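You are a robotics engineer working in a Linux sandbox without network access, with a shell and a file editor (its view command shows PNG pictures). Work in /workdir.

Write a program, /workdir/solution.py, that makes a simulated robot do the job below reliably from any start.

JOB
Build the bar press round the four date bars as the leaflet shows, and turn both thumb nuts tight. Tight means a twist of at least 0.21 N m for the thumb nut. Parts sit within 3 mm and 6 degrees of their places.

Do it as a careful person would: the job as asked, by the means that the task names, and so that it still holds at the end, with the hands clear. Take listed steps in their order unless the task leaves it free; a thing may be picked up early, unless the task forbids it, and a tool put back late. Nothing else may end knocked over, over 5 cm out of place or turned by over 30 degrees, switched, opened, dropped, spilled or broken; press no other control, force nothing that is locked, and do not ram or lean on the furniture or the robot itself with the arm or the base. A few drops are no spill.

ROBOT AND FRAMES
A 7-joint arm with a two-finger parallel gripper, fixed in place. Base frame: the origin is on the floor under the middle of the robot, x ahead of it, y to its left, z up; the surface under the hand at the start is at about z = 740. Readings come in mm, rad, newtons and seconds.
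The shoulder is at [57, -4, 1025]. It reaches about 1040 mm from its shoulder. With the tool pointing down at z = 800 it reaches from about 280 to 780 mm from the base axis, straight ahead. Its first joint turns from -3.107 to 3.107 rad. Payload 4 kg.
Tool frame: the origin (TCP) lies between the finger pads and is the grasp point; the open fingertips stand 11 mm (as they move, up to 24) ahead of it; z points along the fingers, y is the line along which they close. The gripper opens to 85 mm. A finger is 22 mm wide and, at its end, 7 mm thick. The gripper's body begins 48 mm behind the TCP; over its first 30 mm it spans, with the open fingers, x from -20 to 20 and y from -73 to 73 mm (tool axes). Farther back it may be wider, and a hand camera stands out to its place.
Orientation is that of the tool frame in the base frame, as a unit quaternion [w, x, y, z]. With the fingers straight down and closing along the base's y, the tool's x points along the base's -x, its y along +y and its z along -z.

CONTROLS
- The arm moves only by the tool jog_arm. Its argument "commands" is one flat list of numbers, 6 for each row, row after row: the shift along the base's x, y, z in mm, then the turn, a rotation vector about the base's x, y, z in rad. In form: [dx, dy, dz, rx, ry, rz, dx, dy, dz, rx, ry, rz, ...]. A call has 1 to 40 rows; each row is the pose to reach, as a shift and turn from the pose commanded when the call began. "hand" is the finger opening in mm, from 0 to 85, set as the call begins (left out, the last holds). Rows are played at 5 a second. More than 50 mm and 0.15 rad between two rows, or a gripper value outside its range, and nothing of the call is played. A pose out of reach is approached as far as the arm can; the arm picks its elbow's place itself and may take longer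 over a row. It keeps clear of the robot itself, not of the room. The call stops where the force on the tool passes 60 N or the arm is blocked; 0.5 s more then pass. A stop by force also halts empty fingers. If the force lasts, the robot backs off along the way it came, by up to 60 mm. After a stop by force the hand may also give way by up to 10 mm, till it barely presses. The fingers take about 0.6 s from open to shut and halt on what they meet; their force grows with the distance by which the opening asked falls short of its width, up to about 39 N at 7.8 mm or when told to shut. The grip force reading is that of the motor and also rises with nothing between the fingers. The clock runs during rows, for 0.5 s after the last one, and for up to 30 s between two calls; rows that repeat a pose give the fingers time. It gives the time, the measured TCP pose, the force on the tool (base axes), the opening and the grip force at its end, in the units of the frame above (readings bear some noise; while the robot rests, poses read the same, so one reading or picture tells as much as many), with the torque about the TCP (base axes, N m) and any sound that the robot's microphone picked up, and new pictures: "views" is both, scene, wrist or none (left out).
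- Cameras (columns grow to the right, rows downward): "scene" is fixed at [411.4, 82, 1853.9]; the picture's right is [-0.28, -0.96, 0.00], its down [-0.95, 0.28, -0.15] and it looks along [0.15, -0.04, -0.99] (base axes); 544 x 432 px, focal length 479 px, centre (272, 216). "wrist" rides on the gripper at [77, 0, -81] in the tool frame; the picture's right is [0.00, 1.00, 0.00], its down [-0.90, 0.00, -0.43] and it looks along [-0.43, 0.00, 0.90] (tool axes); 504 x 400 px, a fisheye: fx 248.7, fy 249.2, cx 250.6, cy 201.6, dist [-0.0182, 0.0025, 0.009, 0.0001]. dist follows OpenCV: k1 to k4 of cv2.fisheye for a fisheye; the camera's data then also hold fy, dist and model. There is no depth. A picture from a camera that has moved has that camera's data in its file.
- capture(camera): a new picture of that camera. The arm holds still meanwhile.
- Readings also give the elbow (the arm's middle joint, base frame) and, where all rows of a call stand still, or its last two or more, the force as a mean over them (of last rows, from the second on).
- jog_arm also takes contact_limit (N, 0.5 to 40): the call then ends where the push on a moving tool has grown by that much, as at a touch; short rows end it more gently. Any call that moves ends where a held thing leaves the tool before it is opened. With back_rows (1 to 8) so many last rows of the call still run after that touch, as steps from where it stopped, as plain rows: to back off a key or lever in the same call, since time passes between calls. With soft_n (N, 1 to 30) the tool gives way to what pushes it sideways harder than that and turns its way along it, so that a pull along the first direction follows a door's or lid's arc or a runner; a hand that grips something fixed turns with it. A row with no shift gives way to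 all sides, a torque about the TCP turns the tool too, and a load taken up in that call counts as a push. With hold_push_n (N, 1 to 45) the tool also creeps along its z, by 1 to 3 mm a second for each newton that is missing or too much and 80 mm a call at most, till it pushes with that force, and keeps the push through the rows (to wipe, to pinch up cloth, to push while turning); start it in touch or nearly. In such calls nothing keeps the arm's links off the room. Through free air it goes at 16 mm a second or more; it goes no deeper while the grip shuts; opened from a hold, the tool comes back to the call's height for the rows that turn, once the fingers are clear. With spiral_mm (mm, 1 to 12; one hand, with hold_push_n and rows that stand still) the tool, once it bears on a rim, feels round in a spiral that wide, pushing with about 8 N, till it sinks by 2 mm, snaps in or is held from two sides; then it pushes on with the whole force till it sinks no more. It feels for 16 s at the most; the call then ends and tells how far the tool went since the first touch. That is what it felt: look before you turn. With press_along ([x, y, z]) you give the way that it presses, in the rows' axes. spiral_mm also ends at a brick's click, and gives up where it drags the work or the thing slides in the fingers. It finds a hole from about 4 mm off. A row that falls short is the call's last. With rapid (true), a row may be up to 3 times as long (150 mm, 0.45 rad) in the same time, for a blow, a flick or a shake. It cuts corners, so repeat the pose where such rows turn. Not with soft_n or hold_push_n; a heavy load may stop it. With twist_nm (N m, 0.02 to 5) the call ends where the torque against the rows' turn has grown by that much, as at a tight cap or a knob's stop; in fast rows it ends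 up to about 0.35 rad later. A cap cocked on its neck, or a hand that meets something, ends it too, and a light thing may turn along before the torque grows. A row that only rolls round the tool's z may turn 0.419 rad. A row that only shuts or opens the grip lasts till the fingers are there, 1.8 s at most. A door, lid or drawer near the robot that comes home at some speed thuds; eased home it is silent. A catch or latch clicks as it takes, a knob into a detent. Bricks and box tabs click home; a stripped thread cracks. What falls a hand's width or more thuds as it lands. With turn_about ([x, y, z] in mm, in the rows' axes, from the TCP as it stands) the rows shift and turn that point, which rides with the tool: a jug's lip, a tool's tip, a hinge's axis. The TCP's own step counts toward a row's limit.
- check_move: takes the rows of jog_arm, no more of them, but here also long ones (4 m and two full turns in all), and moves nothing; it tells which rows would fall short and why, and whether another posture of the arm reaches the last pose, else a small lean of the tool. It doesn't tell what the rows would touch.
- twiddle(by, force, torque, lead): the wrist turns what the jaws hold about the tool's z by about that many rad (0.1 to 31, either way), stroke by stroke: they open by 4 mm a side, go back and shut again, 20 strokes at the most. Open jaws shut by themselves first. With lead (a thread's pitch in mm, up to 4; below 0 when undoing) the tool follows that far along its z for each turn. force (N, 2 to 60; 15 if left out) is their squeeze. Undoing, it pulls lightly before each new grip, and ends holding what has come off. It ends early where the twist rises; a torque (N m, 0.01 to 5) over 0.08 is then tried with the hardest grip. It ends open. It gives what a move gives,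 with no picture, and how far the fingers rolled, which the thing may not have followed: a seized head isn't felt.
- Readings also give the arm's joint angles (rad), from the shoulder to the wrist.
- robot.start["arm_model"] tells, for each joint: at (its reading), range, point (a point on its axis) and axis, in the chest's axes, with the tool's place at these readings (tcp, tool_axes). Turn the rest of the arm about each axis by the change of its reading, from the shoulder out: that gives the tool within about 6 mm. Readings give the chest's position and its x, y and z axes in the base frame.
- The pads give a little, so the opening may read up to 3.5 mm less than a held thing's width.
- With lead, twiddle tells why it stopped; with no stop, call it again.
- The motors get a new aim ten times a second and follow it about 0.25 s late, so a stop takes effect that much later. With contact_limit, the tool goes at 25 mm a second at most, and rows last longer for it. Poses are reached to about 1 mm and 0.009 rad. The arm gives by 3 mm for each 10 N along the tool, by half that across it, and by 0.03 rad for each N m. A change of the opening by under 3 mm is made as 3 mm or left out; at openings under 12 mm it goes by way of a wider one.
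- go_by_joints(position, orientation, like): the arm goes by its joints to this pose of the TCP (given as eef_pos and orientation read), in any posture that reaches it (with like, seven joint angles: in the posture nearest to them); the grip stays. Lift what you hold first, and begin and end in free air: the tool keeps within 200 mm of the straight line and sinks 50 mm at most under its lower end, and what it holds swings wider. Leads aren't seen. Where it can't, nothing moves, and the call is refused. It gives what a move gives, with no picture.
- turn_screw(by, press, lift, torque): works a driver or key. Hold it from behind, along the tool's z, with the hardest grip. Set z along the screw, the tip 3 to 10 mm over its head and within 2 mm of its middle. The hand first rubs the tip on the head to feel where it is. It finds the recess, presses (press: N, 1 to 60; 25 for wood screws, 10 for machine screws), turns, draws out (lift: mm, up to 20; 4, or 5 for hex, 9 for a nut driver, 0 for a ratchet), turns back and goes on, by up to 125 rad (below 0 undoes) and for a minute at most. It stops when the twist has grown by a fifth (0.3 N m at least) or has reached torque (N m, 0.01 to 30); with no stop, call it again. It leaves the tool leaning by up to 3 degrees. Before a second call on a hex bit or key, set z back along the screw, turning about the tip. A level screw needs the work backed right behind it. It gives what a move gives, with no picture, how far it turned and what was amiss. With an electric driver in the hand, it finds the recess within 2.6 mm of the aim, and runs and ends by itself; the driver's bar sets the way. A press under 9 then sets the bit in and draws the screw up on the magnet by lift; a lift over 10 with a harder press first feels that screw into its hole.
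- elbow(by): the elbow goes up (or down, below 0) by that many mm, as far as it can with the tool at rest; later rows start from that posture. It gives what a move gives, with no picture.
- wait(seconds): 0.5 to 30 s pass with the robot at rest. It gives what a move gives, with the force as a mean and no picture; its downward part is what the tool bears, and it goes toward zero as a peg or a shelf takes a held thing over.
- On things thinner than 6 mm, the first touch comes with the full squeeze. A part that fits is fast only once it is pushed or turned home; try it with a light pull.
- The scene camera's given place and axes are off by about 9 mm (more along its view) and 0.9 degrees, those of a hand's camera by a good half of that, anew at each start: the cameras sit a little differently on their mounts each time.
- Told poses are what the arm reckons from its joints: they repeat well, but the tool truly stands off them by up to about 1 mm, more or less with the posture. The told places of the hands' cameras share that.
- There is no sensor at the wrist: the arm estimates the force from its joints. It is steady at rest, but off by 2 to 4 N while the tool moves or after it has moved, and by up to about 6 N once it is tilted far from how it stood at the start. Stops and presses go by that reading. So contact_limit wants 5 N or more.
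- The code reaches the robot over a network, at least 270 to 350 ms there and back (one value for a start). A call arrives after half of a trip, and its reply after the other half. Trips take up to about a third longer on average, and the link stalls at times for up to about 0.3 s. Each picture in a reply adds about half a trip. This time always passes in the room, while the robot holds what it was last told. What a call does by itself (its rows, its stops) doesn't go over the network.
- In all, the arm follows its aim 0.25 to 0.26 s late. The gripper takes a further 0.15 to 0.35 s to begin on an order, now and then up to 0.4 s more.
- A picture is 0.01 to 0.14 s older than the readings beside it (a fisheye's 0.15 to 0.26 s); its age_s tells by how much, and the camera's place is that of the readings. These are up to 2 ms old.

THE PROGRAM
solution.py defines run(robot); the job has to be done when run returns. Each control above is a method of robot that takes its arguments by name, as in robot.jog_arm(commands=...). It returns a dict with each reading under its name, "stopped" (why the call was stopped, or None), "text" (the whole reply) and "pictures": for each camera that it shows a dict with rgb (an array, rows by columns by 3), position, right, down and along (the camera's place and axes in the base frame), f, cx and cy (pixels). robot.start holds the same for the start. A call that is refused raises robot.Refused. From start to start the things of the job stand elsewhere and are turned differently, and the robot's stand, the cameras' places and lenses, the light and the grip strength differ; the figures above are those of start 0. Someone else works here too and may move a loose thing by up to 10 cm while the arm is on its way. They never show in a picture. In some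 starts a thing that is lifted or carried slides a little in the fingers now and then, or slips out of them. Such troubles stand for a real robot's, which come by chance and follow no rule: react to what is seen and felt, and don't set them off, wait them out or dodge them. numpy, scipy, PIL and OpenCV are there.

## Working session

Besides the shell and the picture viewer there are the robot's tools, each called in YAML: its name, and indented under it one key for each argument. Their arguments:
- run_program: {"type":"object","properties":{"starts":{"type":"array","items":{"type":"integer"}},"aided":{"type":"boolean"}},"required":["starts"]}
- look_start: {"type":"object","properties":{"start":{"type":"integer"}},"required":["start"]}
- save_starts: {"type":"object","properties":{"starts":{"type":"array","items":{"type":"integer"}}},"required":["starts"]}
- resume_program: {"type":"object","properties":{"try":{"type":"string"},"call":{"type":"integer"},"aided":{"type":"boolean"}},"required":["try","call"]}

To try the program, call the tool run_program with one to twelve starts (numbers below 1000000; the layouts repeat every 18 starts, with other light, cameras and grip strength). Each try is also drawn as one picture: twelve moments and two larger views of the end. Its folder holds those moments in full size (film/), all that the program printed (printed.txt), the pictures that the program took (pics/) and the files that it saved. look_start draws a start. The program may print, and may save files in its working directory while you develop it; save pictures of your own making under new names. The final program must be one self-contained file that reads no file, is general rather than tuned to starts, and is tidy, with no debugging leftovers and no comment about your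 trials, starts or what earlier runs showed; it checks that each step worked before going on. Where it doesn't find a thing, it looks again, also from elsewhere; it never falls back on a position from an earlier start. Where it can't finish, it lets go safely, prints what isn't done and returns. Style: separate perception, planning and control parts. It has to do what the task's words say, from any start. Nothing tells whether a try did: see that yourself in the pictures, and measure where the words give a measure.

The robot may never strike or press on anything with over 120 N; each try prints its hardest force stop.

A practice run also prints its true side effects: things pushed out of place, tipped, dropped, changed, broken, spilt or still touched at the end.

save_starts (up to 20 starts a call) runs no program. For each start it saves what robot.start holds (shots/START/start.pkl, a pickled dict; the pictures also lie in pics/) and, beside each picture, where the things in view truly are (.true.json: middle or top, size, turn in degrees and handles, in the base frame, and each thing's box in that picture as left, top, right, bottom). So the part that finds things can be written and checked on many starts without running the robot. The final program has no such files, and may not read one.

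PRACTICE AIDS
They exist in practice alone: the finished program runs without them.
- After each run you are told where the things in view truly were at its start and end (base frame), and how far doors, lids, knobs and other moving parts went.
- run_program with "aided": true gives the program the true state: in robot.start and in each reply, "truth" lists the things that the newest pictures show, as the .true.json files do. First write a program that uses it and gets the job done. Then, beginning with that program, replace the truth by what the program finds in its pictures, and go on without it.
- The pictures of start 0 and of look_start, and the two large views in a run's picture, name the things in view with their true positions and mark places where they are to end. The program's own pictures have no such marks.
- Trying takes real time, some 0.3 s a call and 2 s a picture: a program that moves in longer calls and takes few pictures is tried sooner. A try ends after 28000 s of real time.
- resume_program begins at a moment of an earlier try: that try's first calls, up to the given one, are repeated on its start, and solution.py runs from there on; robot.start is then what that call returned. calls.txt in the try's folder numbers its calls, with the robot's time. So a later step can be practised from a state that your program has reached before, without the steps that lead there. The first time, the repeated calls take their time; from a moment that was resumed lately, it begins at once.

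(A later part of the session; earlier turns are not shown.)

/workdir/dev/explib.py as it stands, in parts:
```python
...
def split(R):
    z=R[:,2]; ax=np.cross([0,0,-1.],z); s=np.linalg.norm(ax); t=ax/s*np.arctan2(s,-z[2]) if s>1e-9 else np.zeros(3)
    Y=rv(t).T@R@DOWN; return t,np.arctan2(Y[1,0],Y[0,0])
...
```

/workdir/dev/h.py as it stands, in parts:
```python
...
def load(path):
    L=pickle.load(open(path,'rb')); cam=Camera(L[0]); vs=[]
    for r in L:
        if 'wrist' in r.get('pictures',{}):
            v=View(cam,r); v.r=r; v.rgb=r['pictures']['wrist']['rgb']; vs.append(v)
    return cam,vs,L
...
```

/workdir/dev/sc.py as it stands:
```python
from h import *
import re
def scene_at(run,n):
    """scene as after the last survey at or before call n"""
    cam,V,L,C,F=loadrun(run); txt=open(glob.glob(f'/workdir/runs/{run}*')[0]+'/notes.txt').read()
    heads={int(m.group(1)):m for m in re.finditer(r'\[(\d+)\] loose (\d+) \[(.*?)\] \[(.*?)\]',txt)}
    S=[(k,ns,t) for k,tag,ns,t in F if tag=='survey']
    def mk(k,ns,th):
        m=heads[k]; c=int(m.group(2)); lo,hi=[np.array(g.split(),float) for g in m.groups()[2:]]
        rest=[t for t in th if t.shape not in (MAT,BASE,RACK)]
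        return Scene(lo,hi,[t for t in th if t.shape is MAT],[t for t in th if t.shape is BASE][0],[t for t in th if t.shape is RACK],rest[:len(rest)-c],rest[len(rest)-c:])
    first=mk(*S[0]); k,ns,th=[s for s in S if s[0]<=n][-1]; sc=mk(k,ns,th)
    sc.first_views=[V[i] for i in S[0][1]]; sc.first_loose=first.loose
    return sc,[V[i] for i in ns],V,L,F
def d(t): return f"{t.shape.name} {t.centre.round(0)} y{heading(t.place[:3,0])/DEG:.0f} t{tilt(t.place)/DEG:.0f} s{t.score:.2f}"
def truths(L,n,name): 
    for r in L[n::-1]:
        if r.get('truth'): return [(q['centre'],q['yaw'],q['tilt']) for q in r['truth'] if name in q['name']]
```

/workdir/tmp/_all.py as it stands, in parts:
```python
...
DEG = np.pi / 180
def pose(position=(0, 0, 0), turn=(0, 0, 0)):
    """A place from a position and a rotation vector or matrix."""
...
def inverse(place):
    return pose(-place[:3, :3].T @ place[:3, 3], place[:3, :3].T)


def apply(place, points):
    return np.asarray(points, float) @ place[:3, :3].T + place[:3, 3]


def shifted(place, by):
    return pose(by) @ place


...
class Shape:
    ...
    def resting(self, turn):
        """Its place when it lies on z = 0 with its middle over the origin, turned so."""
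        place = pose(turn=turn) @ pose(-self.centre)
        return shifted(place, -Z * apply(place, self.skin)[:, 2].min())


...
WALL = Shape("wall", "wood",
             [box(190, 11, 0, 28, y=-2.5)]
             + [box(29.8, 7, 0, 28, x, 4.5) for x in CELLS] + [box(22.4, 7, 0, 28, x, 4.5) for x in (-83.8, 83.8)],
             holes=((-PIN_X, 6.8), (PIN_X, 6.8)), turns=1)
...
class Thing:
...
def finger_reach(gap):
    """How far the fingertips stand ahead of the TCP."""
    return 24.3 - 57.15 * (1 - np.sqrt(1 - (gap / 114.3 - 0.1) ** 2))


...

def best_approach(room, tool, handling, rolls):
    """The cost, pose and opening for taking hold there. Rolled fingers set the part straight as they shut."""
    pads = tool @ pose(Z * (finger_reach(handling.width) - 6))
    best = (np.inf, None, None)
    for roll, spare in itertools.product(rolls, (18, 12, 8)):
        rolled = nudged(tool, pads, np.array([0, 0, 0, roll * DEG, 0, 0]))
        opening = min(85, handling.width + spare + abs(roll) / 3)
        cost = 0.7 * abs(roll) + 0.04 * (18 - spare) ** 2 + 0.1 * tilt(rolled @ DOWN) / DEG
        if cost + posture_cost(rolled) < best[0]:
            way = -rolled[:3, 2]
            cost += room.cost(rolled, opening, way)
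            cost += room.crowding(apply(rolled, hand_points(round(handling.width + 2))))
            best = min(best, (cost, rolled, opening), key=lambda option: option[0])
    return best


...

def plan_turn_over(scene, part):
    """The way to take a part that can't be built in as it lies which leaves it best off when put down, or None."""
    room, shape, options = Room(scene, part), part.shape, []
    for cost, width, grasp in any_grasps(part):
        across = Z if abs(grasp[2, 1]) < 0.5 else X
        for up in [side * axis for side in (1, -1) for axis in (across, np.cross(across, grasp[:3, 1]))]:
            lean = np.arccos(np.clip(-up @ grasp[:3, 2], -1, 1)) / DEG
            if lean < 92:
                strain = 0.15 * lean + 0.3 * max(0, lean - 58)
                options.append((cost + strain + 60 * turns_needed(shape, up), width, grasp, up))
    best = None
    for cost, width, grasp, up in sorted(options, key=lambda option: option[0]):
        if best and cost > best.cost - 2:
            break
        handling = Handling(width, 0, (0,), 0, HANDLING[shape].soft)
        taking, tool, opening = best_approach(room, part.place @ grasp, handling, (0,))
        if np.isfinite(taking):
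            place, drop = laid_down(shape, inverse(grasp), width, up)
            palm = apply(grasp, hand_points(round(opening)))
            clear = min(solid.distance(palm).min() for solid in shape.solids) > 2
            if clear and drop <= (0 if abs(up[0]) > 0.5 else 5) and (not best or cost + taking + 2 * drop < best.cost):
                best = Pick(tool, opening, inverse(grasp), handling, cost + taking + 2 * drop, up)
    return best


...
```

View /workdir/tmp/a.png

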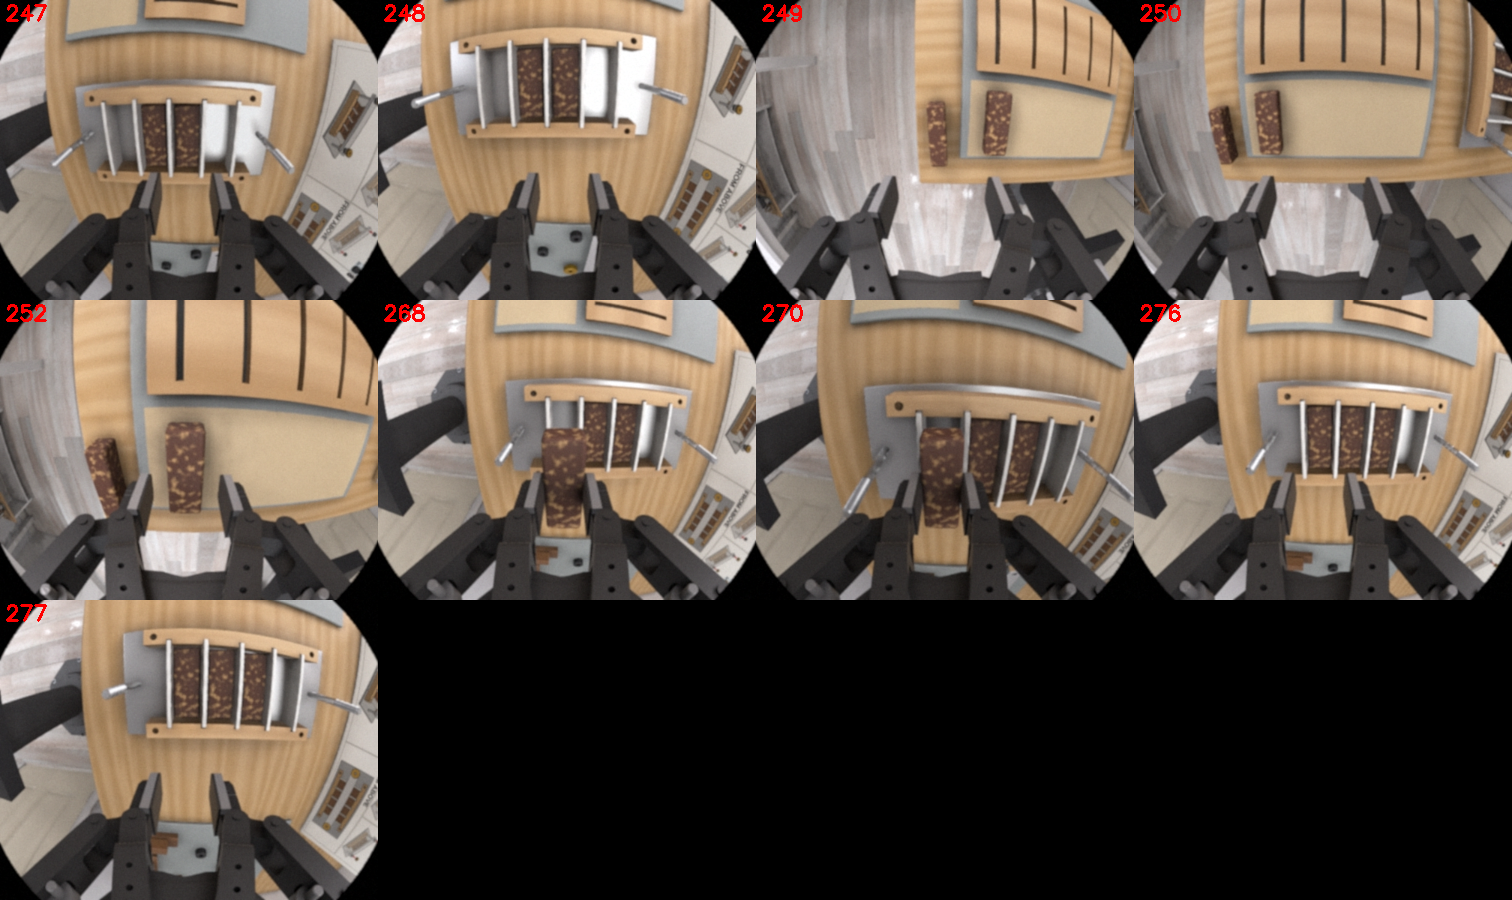

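```bash
cd /workdir/dev && cat > t78.py <<'EOF'
from sc import *
import _all, inspect
sc,vs,V,L,F=scene_at('030_start158',87); del vs,V,L,F
sc.loose=[t for t in sc.loose if t.shape is not WALL]; pickle.dump([(sc.low,sc.high)]+[[(t.shape.name,t.place) for t in g] for g in (sc.mats,[sc.base],sc.racks,sc.built,sc.loose)],open('/tmp/sc158.pkl','wb'))
src=inspect.getsource(plan_turn_over).replace('def plan_turn_over(scene, part)','def pto(scene, part, rolls)').replace('handling, (0,))','handling, rolls)')
exec(src,vars(_all))
for x,y in ((777,419),(800,419),(777,470)):
    w=Thing(WALL,shifted(WALL.resting((pose(turn=Z*92*DEG)@pose(turn=X*np.pi/2))[:3,:3]),(x,y,740))); sc.loose.append(w)
    for rolls in ((0,),(5,-5,10,-10,15,-15,20,-20)):
        t=time.time(); p=_all.pto(sc,w,rolls)
        if p is None: print(x,y,rolls,None,'%.1fs'%(time.time()-t))
        else:
            g=inverse(p.grip); print(x,y,rolls,'cost %.0f'%p.cost,'up',p.up,'open',p.opening,'tip',apply(g,Z*finger_reach(28)),'tool z',p.tool[:3,2],'roll %.0f'%(np.arcsin(p.tool[2,1])/DEG),'%.1fs'%(time.time()-t))
    sc.loose.remove(w)
EOF
timeout 200 python3 t78.py
```

```text
777 419 (0,) None 1.1s
777 419 (5, -5, 10, -10, 15, -15, 20, -20) cost 86 up [-1. -0. -0.] open 47.666666666666664 tip [-0.82 11.01 14.  ] tool z [ 0.06  0.82 -0.57] roll 3 4.7s
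800 419 (0,) None 1.2s
800 419 (5, -5, 10, -10, 15, -15, 20, -20) cost 118 up [-1. -0. -0.] open 42.666666666666664 tip [ 1.03  6.18 14.  ] tool z [ 0.33  0.33 -0.88] roll 19 6.9s
777 470 (0,) None 1.1s
777 470 (5, -5, 10, -10, 15, -15, 20, -20) cost 95 up [-1. -0. -0.] open 47.666666666666664 tip [-38.82  11.01  14.  ] tool z [ 0.06  0.82 -0.57] roll 3 5.7s
```

```bash
cd /workdir && python3 - <<'EOF'
import json,glob,cv2,numpy as np
d='/workdir/runs/031_start172/'
T={int(l.split()[0]):l.split()[1] for l in open(d+'calls.txt') if l[0].isdigit()}
fs=sorted(glob.glob(d+'pics/*_wrist.json'))
ns=[int(f.split('/')[-1][:3]) for f in fs]
sel=[(n,f) for n,f in zip(ns,fs) if 278<=n][:8]
ims=[]
for n,f in sel:
    j=json.load(open(f)); r,dn,a=[np.array(j[k]) for k in ('right','down','along')]
    tx=-0.90*dn-0.43*a; tz=-0.43*dn+0.9*a; tcp=np.array(j['position'])-77*tx+81*tz
    print(n,T[n],'tcp',np.round(tcp),'z',np.round(tz,2),'y',np.round(r,2))
    im=cv2.resize(cv2.imread(f[:-4]+'png'),None,fx=.75,fy=.75); cv2.putText(im,str(n),(5,20),0,.7,(0,0,255),2); ims.append(im)
cv2.imwrite('/workdir/tmp/a.png',np.vstack([np.hstack(ims[i:i+4]) for i in range(0,len(ims),4)]))
print([(n,T[n]) for n in T if 277<n<306])
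EOF
grep -o "^\[[0-9]*\] loose [0-9]* \[[^]]*\] \[[^]]*\]" runs/030_start154/notes.txt | head -1; grep -n "PUT ASIDE" -A6 runs/030_start154/notes.txt | sed 's/  */ /g' | cut -c1-190 | head -24
```

```text
278 805.4 tcp [511. 582. 883.] z [ 0.09  0.11 -0.99] y [ 0.05 -0.99 -0.11]
279 808.4 tcp [516. 462. 880.] z [ 0. -0. -1.] y [ 0.04 -1.    0.  ]
281 813.8 tcp [529. 500. 786.] z [-0.02  0.57 -0.82] y [-1.   -0.05 -0.  ]
298 915.0 tcp [528. 514. 786.] z [-0.03  0.57 -0.81] y [-1.   -0.05  0.  ]
300 920.7 tcp [529. 513. 885.] z [-0.03  0.57 -0.81] y [-1.   -0.05  0.  ]
303 929.1 tcp [579.  -1. 877.] z [-0.    0.84 -0.54] y [1. 0. 0.]
304 931.7 tcp [445. 155. 949.] z [ 0.  0. -1.] y [-0. -1. -0.]
305 934.5 tcp [443. 415. 948.] z [ 0. -0. -1.] y [ 0. -1.  0.]
[(278, '805.4'), (279, '808.4'), (280, '811.0'), (281, '813.8'), (282, '816.7'), (283, '819.5'), (284, '822.1'), (285, '824.9'), (286, '832.1'), (287, '834.0'), (288, '861.6'), (289, '864.6'), (290, '867.2'), (291, '870.0'), (292, '872.9'), (293, '875.7'), (294, '878.3'), (295, '881.1'), (296, '888.5'), (297, '890.2'), (298, '915.0'), (299, '918.0'), (300, '920.7'), (301, '923.5'), (302, '926.3'), (303, '929.1'), (304, '931.7'), (305, '934.5')]
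[16] loose 20 [ 451.07 -492.5 ] [851.5 508. ]
398:[254] PUT ASIDE
399- 255 jog 700s [ 33.14 -354.74 20.53] -> [563.0, 158.8, 902.9] l[47.98 0.39] y-152.9 F[-0.7, -0.2, 0.6] g74.3/0.4 q7 0.705 
400- 256 jog 703s [ 18.02 -194. -24.93] {'views': 'wrist'} -> [581.1, -35.5, 877.5] l[55.09 0.42] y-89.8 F[0.0, -1.8, 1.2] g74.3/0.5 q7 1.805 
401-[256] held bar 581.2 -22.9 868.5 y-179.8 t0.1 s0.69 d [-0.54 0.15 -0.09] [-0.03 -0.14 -0.08] 
402-[256] held bar 581.2 -22.9 868.5 y-179.8 t0.1 s0.69 d [-0.54 0.15 -0.09] [-0.03 -0.14 -0.08] 
403- 257 jog 709s [ -0.17 0.38 -108.49] {'views': 'wrist', 'contact_limit': 8} -> [580.7, -35.4, 776.7] l[54.36 -0.5 ] y-90.0 F[0.0, -2.9, 0.3] g74.3/0.8 q7 1.902 TOUCH 
404- 258 jog 711s [0. 0. 0.] {'hand': 81.0} -> [580.7, -35.6, 776.7] l[54.36 -0.5 ] y-90.0 F[-0.1, -3.2, 0.4] g81.3/0.1 q7 1.902 
```

View /workdir/tmp/a.png

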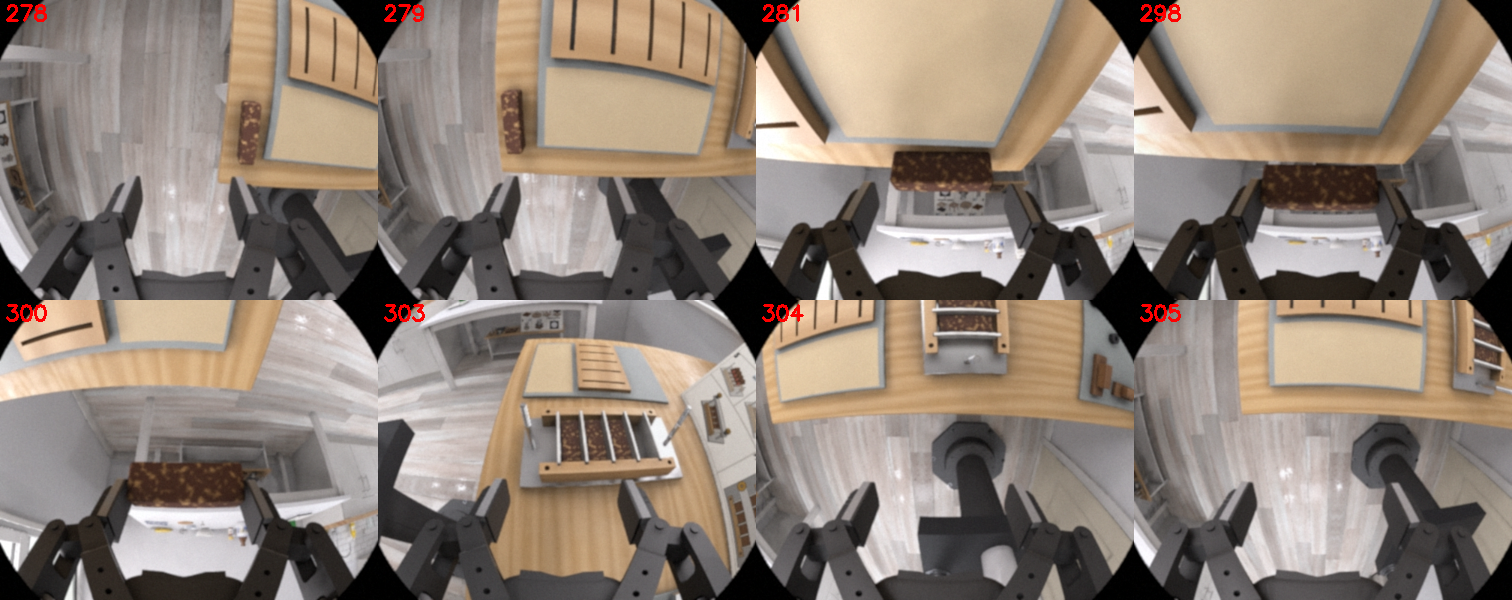

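```bash
cd /workdir; md5sum solution.py tmp/final_a.py; wc -l src/*; grep -n "def plan_turn_over" -A60 src/40_plan.py; grep -n "plan_turn_over" src/*.py
```

```text
feb977c2a3413befdf3133b16c11a54a  solution.py
feb977c2a3413befdf3133b16c11a54a  tmp/final_a.py
   136 src/10_geometry.py
   169 src/20_models.py
   103 src/30_camera.py
   170 src/31_fit.py
   465 src/32_find.py
   484 src/40_plan.py
   136 src/50_arm.py
   471 src/60_job.py
  2134 total
321:def plan_turn_over(scene, part):
322-    """The way to take a part that can't be built in as it lies which leaves it best off when put down, or None."""
323-    room, shape, options = Room(scene, part), part.shape, []
324-    for cost, width, grasp in any_grasps(part):
325-        across = Z if abs(grasp[2, 1]) < 0.5 else X
326-        for up in [side * axis for side in (1, -1) for axis in (across, np.cross(across, grasp[:3, 1]))]:
327-            lean = np.arccos(np.clip(-up @ grasp[:3, 2], -1, 1)) / DEG
328-            if lean < 92:
329-                strain = 0.15 * lean + 0.3 * max(0, lean - 58)
330-                options.append((cost + strain + 60 * turns_needed(shape, up), width, grasp, up))
331-    best = None
332-    for cost, width, grasp, up in sorted(options, key=lambda option: option[0]):
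333-        if best and cost > best.cost - 2:
334-            break
335-        handling = Handling(width, 0, (0,), 0, HANDLING[shape].soft)
336-        taking, tool, opening = best_approach(room, part.place @ grasp, handling, (0,))
337-        if np.isfinite(taking):
338-            place, drop = laid_down(shape, inverse(grasp), width, up)
339-            palm = apply(grasp, hand_points(round(opening)))
340-            clear = min(solid.distance(palm).min() for solid in shape.solids) > 2
341-            if clear and drop <= (0 if abs(up[0]) > 0.5 else 5) and (not best or cost + taking + 2 * drop < best.cost):
342-                best = Pick(tool, opening, inverse(grasp), handling, cost + taking + 2 * drop, up)
343-    return best
344-
345-
346-def plan_pick(scene, part):
347-    """The best way to take the part: if it can be, so that it goes straight into the press. Or None."""
348-    pick = None
349-    if tilt(part.place) < 35 * DEG:
350-        pick = plan_upright_pick(scene, part, free_seats(scene, part.shape))
351-    elif part.shape is PLATE:
352-        pick = plan_ledge_pick(scene, part)
353-    return pick or plan_turn_over(scene, part)
354-
355-
356-def plan_drag(scene, part):
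357-    """The pose in which the shut fingers press on a part that can't be taken as it lies, and the shift that draws it
358-    to where it can be. Or None."""
359-    room, skin = Room(scene, part), apply(part.place, part.shape.skin)
360-    top = skin[np.linalg.norm(skin[:, :2] - part.centre[:2], axis=1) < 9, 2].max()
361-    spot = (*part.centre[:2], top + finger_reach(0))
362-    tools = [within_reach(tool_pose(spot, heading(way))) for way in circle(12)]
363-    for distance, way in itertools.product((30, 60, 90, 130), circle(12)):
364-        moved = scene.rested(replace(part, place=shifted(part.place, distance * way)))
365-        end = apply(moved.place, part.shape.skin)
366-        swept = np.vstack([end] + [skin[::3] + by * way for by in np.arange(5, distance, 5)])
367-        on_table = np.all((end[:, :2] > scene.low + 20) & (end[:, :2] < scene.high - 20))
368-        if not on_table or not np.isfinite(room.crowding(swept + 3.5 * Z)) or not plan_pick(scene, moved):
369-            continue
370-        shift = moved.centre - part.centre
371-        costs = [sum(room.cost(shifted(tool, 3 * Z + share * shift * (1, 1, share == 1)), 0) for share in (0, 0.5, 1))
372-                 for tool in tools]
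373-        if np.isfinite(min(costs)):
374-            return tools[np.argmin(costs)], distance * way
375-    return None
376-
377-
378-def spare_places(scene, shape, grip, width, up):
379-    """The free and flat places on which the held part can be put down with this axis upward, handiest first."""
380-    room, rest = Room(scene), laid_down(shape, grip, width, up)[0]
381-    outline = apply(rest, shape.skin[::3]) * (1, 1, 0)
src/40_plan.py:321:def plan_turn_over(scene, part):
src/40_plan.py:353:    return pick or plan_turn_over(scene, part)
```

```bash
cd /workdir; cat src/60_job.py
```

```text
# ======================================================================================================
# Control: the job
# ======================================================================================================

ATTEMPTS = 16
SAFE_RIGHT_LIMIT = -430.0  # as far as the arm goes to the right before it has seen the table
THREAD_PITCH = 1.25
NUT_TRAVEL = 6.3  # from where the thread takes to safely above the spacer
TIGHT = 0.28  # N m; well over the twist that is asked for
TIGHT_ENOUGH = 0.23  # N m; for fingers that slip on the nut before that


class Unfinished(Exception):
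    """The job can't be taken any further."""


class Builder:
    def __init__(self, robot):
        self.arm = Arm(robot)
        self.scene = None
        self.setbacks = 0  # since the last part went in
        self.held = None  # the part in the hand
        self.pick = None  # the pick that took it
        self.grip = None  # its place in the tool's frame, as last measured

    # Looking

    def survey(self, again):
        options = {} if self.held else {"hand": 85}
        limit = self.scene.right_limit if self.scene else SAFE_RIGHT_LIMIT
        return [self.arm.look_from(tool, **options) for tool in survey_poses(self.arm.camera, again, limit)]

    def get_bearings(self):
        """Finds the table, the base and the parts, and the camera's true place on the hand."""
        camera = self.arm.camera
        for again in range(4):
            views = self.survey(again)
            camera.balance(views)
            self.scene = scene = find_scene(views)
            if scene is None:
                continue
            round_base = [self.arm.look_from(tool) for tool in calibration_poses(camera, scene.base)]
            scene.base = calibrate(camera, scene.base, round_base + nearest_views(views, scene.base, 3))
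            if scene.base.score > 0.5:
                scene.refine_table(views)
                scene.find_loose(views)
                return
            camera.mount = camera.told_mount
        raise Unfinished("the base wasn't found")

    def take_stock(self):
        """Looks the whole table over again."""
        for again in range(3):
            views = self.survey(self.setbacks + again)
            if self.scene.find_press(views):
                if not self.held:
                    base = self.scene.base
                    yaw = handier_yaw(base.centre, heading(base.place[:3, 1]))
                    press_views = self.look_over_press(within_reach(tool_pose(base.centre, yaw)))
                    self.count_in(self.next_shape(), press_views)
                    self.scene.find_loose(views, self.next_shape(), press_views)
                    self.arm.skyline = self.scene.skyline
                return
        raise Unfinished("the press wasn't found again")

    def look_over_press(self, above):
        return [self.arm.look_from(tool) for tool in pair_of_poses(above)]

    def study(self, part):
        """Looks at a loose part from both sides and fits it anew."""
        views = [self.arm.look_from(tool, hand=60) for tool in study_poses(self.scene, part)]
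        self.update(part, self.scene.examine(part, views, 4, toppled=True))
        return views

    @staticmethod
    def update(part, fitted):
        if fitted.score < FOUND:
            raise Trouble(f"the {part.shape.name} isn't where it was")
        part.place, part.score = fitted.place, fitted.score

    # Taking and putting down

    def plan(self, part):
        self.pick = pick = plan_pick(self.scene, part)
        if pick is None:
            self.drag(part)
            raise Trouble(f"there was no way to take the {part.shape.name} as it lay")
        return pick

    def drag(self, part):
        """Draws a hard part into the open under the tips of the shut fingers, if there is a way to."""
        arm = self.arm
        tool, shift = (not HANDLING[part.shape].soft and plan_drag(self.scene, part)) or (None, None)
        if tool is None:
            return
        arm.travel(tool, hand=0)
        if arm.feel(shifted(tool, 7 * Z), 8, 8) and not arm.feel(shifted(tool, -7 * Z), 1, 6):
            arm.move(shifted(arm.tool, shift), 4, hold_push_n=8)
        arm.rise()

    def approach(self, part):
        """Plans the pick and brings the open hand close before the part. Gives the tool's pose that takes it."""
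        arm, scene = self.arm, self.scene
        views = self.study(part)
        for _ in range(3):
            pick, planned = self.plan(part), part.place
            back = (part.top + 10 - apply(pick.tool, Z * finger_reach(pick.opening))[2]) / max(-pick.tool[2, 2], 0.1)
            before = pick.tool @ pose(-Z * min(back, 50))
            arm.travel(before, hand=pick.opening)
            if not arm.feel(before, 8, 8, look=True):
                raise Trouble(f"something is in the way above the {part.shape.name}")
            if is_level(pick.tool):  # the camera sees it only edge-on
                break
            self.update(part, scene.examine(part, views + [arm.view()], 2))
            if fit([part], [arm.view()], spread_of(1, 1, 1, 1), scene.things)[0].score < FOUND:
                raise Trouble(f"the {part.shape.name} was moved")
            shift, turn = misfit(part, planned)
            if shift < 3 and turn < 5 * DEG:
                break
        return closest_equal(part, planned) @ inverse(planned) @ pick.tool

    def take(self, part):
        """Looks at the part, takes it and lifts it."""
        goal = self.approach(part)
        arm, pick, before = self.arm, self.pick, self.arm.tool
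        if not arm.feel(goal, 3, 6) and distance_between(arm.tool, goal) > 4:
            arm.move(before)
            raise Trouble(f"the fingers didn't get round the {part.shape.name}")
        if part.top - apply(goal, Z * finger_reach(pick.handling.width))[2] < 5 and not is_level(goal):
            self.skim(pick)
        if pick.handling.soft:
            arm.shut_gently(pick.handling.width)
        else:
            arm.set_hand(0)
        self.scene.loose.remove(part)
        arm.skyline = self.scene.skyline
        off = inverse(arm.tool) @ goal
        pick.grip = pose(off[:3, 3] * (1, 0, 1), rotation_vector(off) * Y) @ pick.grip
        self.held, self.grip = part, pick.grip
        arm.load = apply(pick.grip, part.shape.skin)
        self.check_hold()
        if arm.pull_fails():
            raise Trouble(f"the {part.shape.name} is stuck")
        self.check_hold()
        arm.rise()
        self.check_hold()

    def skim(self, pick):
        """Feels for the ground beside a thin part, so that the fingertips will just slide on it as they shut."""
        arm, growth = self.arm, finger_reach(pick.handling.width) - finger_reach(pick.opening)
        arm.feel(shifted(arm.tool, -9 * Z), 0.5, 6)
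        arm.move(shifted(arm.tool, Z * max(0, growth - 1.2)), 1)

    def holds_something(self):
        """Whether something holds the fingers apart. Soft food hardly does that, so in doubt it is looked for."""
        arm, handling = self.arm, self.pick.handling
        if handling.soft:
            return arm.squeeze > 0.6 or (arm.gap < handling.width + 0.5 and self.refit_hold(arm.view())[0])
        return arm.gap > 1.5

    def check_hold(self):
        if not (self.holds_something() and -3.5 < self.arm.gap - self.pick.handling.width < 3.5):
            raise Trouble(f"the {self.held.shape.name} isn't held as it should be (opening {self.arm.gap:.1f} mm)")

    def refit_hold(self, view):
        """Fits the held part in the view. Tells whether it shows there, and whether it has slid in the fingers."""
        fitted, slid = fit_held(self.held.shape, self.pick.grip, view, self.scene.press)
        if fitted.score < 0.3:
            return False, False
        self.grip = inverse(view.tool) @ fitted.place
        self.held.place, self.arm.load = fitted.place, apply(self.grip, self.held.shape.skin)
        if slid:
            self.pick.grip = self.grip
        return True, slid

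    def measure_hold(self, view):
        """Makes sure that the part is still held, and how. Tells whether it has slid in the fingers."""
        self.check_hold()
        shows, slid = self.refit_hold(view)
        if not shows:
            raise Trouble(f"the {self.held.shape.name} doesn't show in the hand")
        return slid

    def forget_hold(self):
        self.held, self.arm.load = None, np.zeros((0, 3))

    def let_go(self):
        """Opens the hand and draws it back."""
        arm, part = self.arm, self.held
        arm.set_hand(release_opening(self.pick.handling))
        part.place = arm.tool @ self.grip
        self.forget_hold()
        if tilt(arm.tool @ DOWN) > 30 * DEG:
            arm.move(arm.tool @ pose(-45 * Z), 8)
        arm.skyline = max(arm.skyline, part.top)
        arm.rise()

    def put_aside(self):
        """Puts the held part down on a free place, as near to upright as the hold allows."""
        arm, scene, part, handling = self.arm, self.scene, self.held, self.pick.handling
        for up in (Z if self.pick.up is None else self.pick.up, upward_axis(DOWN @ self.grip)):
            place = spare_place(scene, part.shape, self.grip, handling.width, up)
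            if place is not None:
                break
        else:
            raise Unfinished(f"there is no room to put the {part.shape.name} down")
        self.refit_hold(arm.look_from(place @ inverse(self.grip)))
        if self.holds_something() and arm.feel(shifted(place, 10 * Z) @ inverse(self.grip), 8, 8, look=True):
            self.refit_hold(arm.view())
            if arm.feel(shifted(place, 3 * Z) @ inverse(self.grip), 3, 8):
                arm.feel(shifted(arm.tool, -Z * (2 if handling.soft else 8)), 0.5, 5)
        if not self.holds_something():
            raise Trouble(f"the {part.shape.name} has left the hand")
        self.let_go()
        scene.loose.append(right_way_up(scene.rested(part)))

    def free_hand(self):
        if self.held and self.holds_something():
            if self.arm.pull_fails():
                self.let_go()
            else:
                self.put_aside()
        self.forget_hold()

    def withdraw(self):
        """Leaves the hand empty and clear of everything."""
        arm = self.arm
        try:
            self.free_hand()
        except (Trouble, Unfinished):
            if self.holds_something():
                arm.feel(shifted(arm.tool, -Z * (apply(arm.tool, arm.load)[:, 2].min() - TABLE_Z)), 5)
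                self.let_go()
        arm.rise()

    # Building

    def over_seat(self):
        """Brings the held part above its seat and looks at both. Gives the seat, in the base's frame, and the drop."""
        arm, scene, shape = self.arm, self.scene, self.held.shape
        for _ in range(4):
            _, seat, drop = best_seat(Room(scene), shape, self.grip, free_seats(scene, shape))
            if seat is None or (shape is NUT and not self.nut_held_true()):
                break
            before = scene.base.place
            view = arm.look_from(seat @ inverse(self.grip))
            slid = self.measure_hold(view)
            if not scene.follow_press([view], spread_of(3, 0.3, 0.1, 1.5), [self.held]):
                self.take_stock()
            elif misfit(scene.base, before)[0] < 8 and not slid:
                return inverse(before) @ seat, drop
        return None, None

    def tool_for(self, seat, height, offset=(0, 0, 0)):
        """The tool's pose that holds the part at this height over the seat."""
        return shifted(self.scene.base.place @ seat, offset + Z * height) @ inverse(self.grip)

    def height_over(self, seat):
        return (inverse(self.scene.base.place @ seat) @ self.arm.tool @ self.grip)[2, 3]

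    def aim(self, seat, offset):
        """Measures the held part against the press from a little above the rim, and brings it down to the rim.

        The joints have some play, so every step goes downward.
        """
        arm, rim = self.arm, self.pick.handling.rim
        for _ in range(3):
            arm.feel(self.tool_for(seat, rim + 12), 8, 8, look=True)
            view = arm.view()
            slid = self.measure_hold(view)
            if not self.scene.follow_press([view], spread_of(1.5, 0.3, 0.1, 0.7), [self.held]):
                raise Trouble("the press was moved")
            if not slid:
                break
        arm.feel(self.tool_for(seat, rim + 3, offset), 3, 8)

    def lower(self, seat, drop, offset):
        """Lowers the held part from the rim to this height over its seat. Tells whether it got there."""
        arm, shape, rim = self.arm, self.held.shape, self.pick.handling.rim
        if not arm.feel(self.tool_for(seat, max(drop, rim - 6), offset), 1, 8):
            if shape in (SPACER, BEAM):
                arm.jog([[0] * 6] * 2, hold_push_n=8, spiral_mm=3)
            if self.height_over(seat) > rim - 3.5:
                return False
        if shape in (WALL, PLATE, BEAM) and self.measure_hold(arm.view()):
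            return False  # one end has caught and turned it in the fingers
        arm.feel(shifted(arm.tool, -Z * (self.height_over(seat) - (drop or -4))), 1.5, 8)
        return self.height_over(seat) < max(drop + 2.5, min(rim - 9.5, 8))

    def insert(self, seat, drop):
        """Puts the held part into its seat, trying round about where it catches on the rim."""
        arm, shape = self.arm, self.held.shape
        for offset in [np.zeros(3)] + retry_offsets(shape, self.scene.base.place @ seat):
            self.aim(seat, offset)
            if self.lower(seat, drop, offset):
                return
            if arm.pull_fails():
                break
            arm.move(shifted(arm.tool, Z * max(0, self.pick.handling.rim + 20 - self.height_over(seat))), 5)
        raise Trouble(f"the {shape.name} doesn't go in")

    def count_in(self, shape, views):
        """Counts to the press what two views show in the free seats for this kind of part. Tells whether they do."""
        scene, before = self.scene, len(self.scene.built)
        guesses = [Thing(shape, seat) for seat in free_seats(scene, shape)]
        scene.follow_press(views, spread_of(1.5, 0.3, 0.1, 0.7), guesses)
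        for seat in free_seats(scene, shape):
            part = scene.seated(shape, seat, views)
            if part is not None:
                scene.built.append(part)
        return len(scene.built) > before

    def build_in(self, shape):
        """Takes one part of this kind and builds it in, or sets it up so that it can be."""
        parts = sorted((thing for thing in self.scene.loose if thing.shape is shape),
                       key=lambda thing: np.linalg.norm(thing.centre - SHOULDER) + 500 * tilt(thing.place))
        if not parts:
            raise Trouble(f"no {shape.name} is to be seen")
        parts = [part for part in parts if self.scene.on_press(part)] or parts
        self.take(parts[self.setbacks // 2 % len(parts)])
        seat, drop = self.over_seat() if self.pick.up is None else (None, None)
        if seat is None:
            return self.put_aside()
        if shape is NUT:
            self.start_nut(seat)
        else:
            self.insert(seat, drop)
            if shape is WALL:  # its pins leave it some play, which the cells can do with
                self.arm.move(shifted(self.arm.tool, -1.8 * (self.scene.base.place @ seat)[:3, 1]), 1)
            self.let_go()
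        if not self.count_in(shape, self.look_over_press(self.arm.tool)):
            raise Trouble(f"the {shape.name} doesn't sit in its place")

    def pull_base_near(self):
        """Draws the base closer by its near stud if the far one is out of reach."""
        arm, scene = self.arm, self.scene
        pull = pull_needed(scene)
        if not pull.any():
            return
        stud = min((apply(scene.base.place, (x, 0, STUD_TOP - 22)) for x in (-STUD_X, STUD_X)),
                   key=lambda point: np.linalg.norm(point - SHOULDER))
        tool = tool_pose(stud, heading(pull) + np.pi / 2)
        if scene.follow_press([arm.look_from(tool, hand=40)], spread_of(3, 0.3, 0.1, 1.5)) and arm.feel(tool, 5):
            arm.set_hand(0)
            arm.move(shifted(arm.tool, pull), 2)
            arm.set_hand(40)
            scene.move_press(shifted(scene.base.place, pull))
        arm.rise(look=True)
        if not scene.follow_press([arm.view()], spread_of(4, 0.3, 0.1, 3)):
            self.take_stock()

    # The nuts

    def nut_held_true(self):
        """Whether the nut is held so that it turns about its own axis with the wrist."""
        return tilt(self.grip @ DOWN) < 4 * DEG and abs(self.grip[0, 3]) < 2.5 and self.arm.gap < NUT.size[0] + 1.1

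    def touch_down(self, seat, offset):
        """Brings the held nut down onto its stud. Gives the height at which it touches."""
        self.aim(seat, offset)
        if not self.nut_held_true():
            raise Trouble("the nut sits askew in the fingers")
        self.arm.feel(self.tool_for(seat, self.pick.handling.rim - 6, offset), 0.5, 6)
        return self.arm.tool[2, 3]

    def set_on_stud(self, seat):
        """Brings the held nut's hole over the stud's tip. Tells whether it has sunk onto it or the thread has taken."""
        arm, rim = self.arm, self.pick.handling.rim
        stud_top = max(self.touch_down(seat, 4 * arm.tool[:3, 1]), self.tool_for(seat, rim - 2)[2, 3])
        for offset in retry_offsets(NUT, seat):
            if arm.pull_fails():
                return True
            if self.touch_down(seat, offset) > stud_top - 1.3:
                arm.jog([[0] * 6] * 2, hold_push_n=8, spiral_mm=2)
                arm.jog([[0] * 6] * 4, hold_push_n=2)
            if 1.3 < stud_top - arm.tool[2, 3] < 6:
                return True
        return arm.pull_fails()

    def start_nut(self, seat):
        """Sets the held nut on its stud and runs it down till it nearly bears."""
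        if not self.set_on_stud(seat):
            raise Trouble("the nut doesn't go onto the stud")
        self.forget_hold()
        self.run_down(NUT_TRAVEL, 15, TIGHT)

    def run_down(self, way, squeeze, twist):
        """Turns the nut between the fingers down by this many mm, or till it is tight. Tells whether it is."""
        arm, left, stop = self.arm, way / THREAD_PITCH * 2 * np.pi, ""
        while left > 0.5 and not stop:
            reply = arm.twiddle(by=min(left, 31), lead=THREAD_PITCH, torque=twist, force=squeeze)
            left -= max(reply["fingers rolled"], 1)
            stop = reply["stopped"] or ""
        arm.rise()
        return "rose to the torque" in stop

    def turn_further(self, nut, twist):
        """Gives a nut on its stud a little turn with the hardest grip. Tells whether it came to this twist."""
        arm, scene, yaw = self.arm, self.scene, middle_yaw(nut.centre)
        above = arm.above(tool_pose(nut.centre, yaw))
        views = [arm.look_from(tool, hand=42) for tool in reversed(pair_of_poses(above))]
        if not scene.follow_press(views, spread_of(3, 0.3, 0.1, 1.5)):
            self.take_stock()
            return False
        nut.place = fit([nut], views, spread_of(0.3, 3, 0.1, 0), scene.press)[0].place
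        arm.feel(tool_pose(nut.place[:3, 3] + Z * (HANDLING[NUT].tip + finger_reach(29)), yaw), 4, 8)
        return self.run_down(0.5, 60, twist)

    def tighten(self):
        """Turns the two nuts down in turn, so that the beam stays level, till each has been felt tight twice."""
        nuts = [thing for thing in self.scene.built if thing.shape is NUT]
        felt_tight = [[False, False]]
        for twist in 7 * [TIGHT] + 7 * [TIGHT_ENOUGH]:
            felt_tight.append([self.turn_further(nut, twist) for nut in nuts])
            if np.all(felt_tight[-2:]):
                break
        if np.sum(felt_tight, axis=0).min() < 2:
            raise Unfinished("the fingers slip on the nuts before the twist asked for is felt")
        if any(nut.place[2, 3] > TABLE_Z + SEAT_HEIGHTS[NUT] + 3.5 for nut in nuts):
            raise Unfinished("a nut is tight before it is home")

    # The whole job

    def missing(self):
        """The kinds of the parts that aren't built in yet, in the leaflet's order."""
        built = [thing.shape for thing in self.scene.built] if self.scene else []
        return [shape for shape, count in PARTS.items() for _ in range(count - built.count(shape))]

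    def next_shape(self):
        return next(iter(self.missing()), None)

    def step(self, upset):
        """Takes the job one step further. Tells whether that was the last."""
        if upset:
            self.arm.unfold()
            self.free_hand()
            self.take_stock()
        if self.missing():
            self.build_in(self.next_shape())
            return False
        self.tighten()
        return True

    def build(self):
        self.arm.unfold()
        self.get_bearings()
        self.pull_base_near()
        done = upset = False
        while not done:
            if self.setbacks >= ATTEMPTS:
                raise Unfinished("too many attempts have failed")
            before = len(self.missing())
            try:
                done, upset = self.step(upset), False
            except Trouble as trouble:
                print(f"{trouble}; looking again")
                self.scene.failed += [self.pick.tool] if self.pick else []
                upset = True
            self.setbacks = 0 if len(self.missing()) < before else self.setbacks + 1


def run(robot):
    builder = Builder(robot)
    try:
        builder.build()
        print("The press is built and both nuts are tight.")
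    except (Unfinished, Trouble) as reason:
        left = ", ".join(shape.name for shape in builder.missing()) or "nothing"
        print(f"Not finished: {reason}. The nuts aren't known to be tight. Not built in: {left}.")
    finally:
        builder.withdraw()
```

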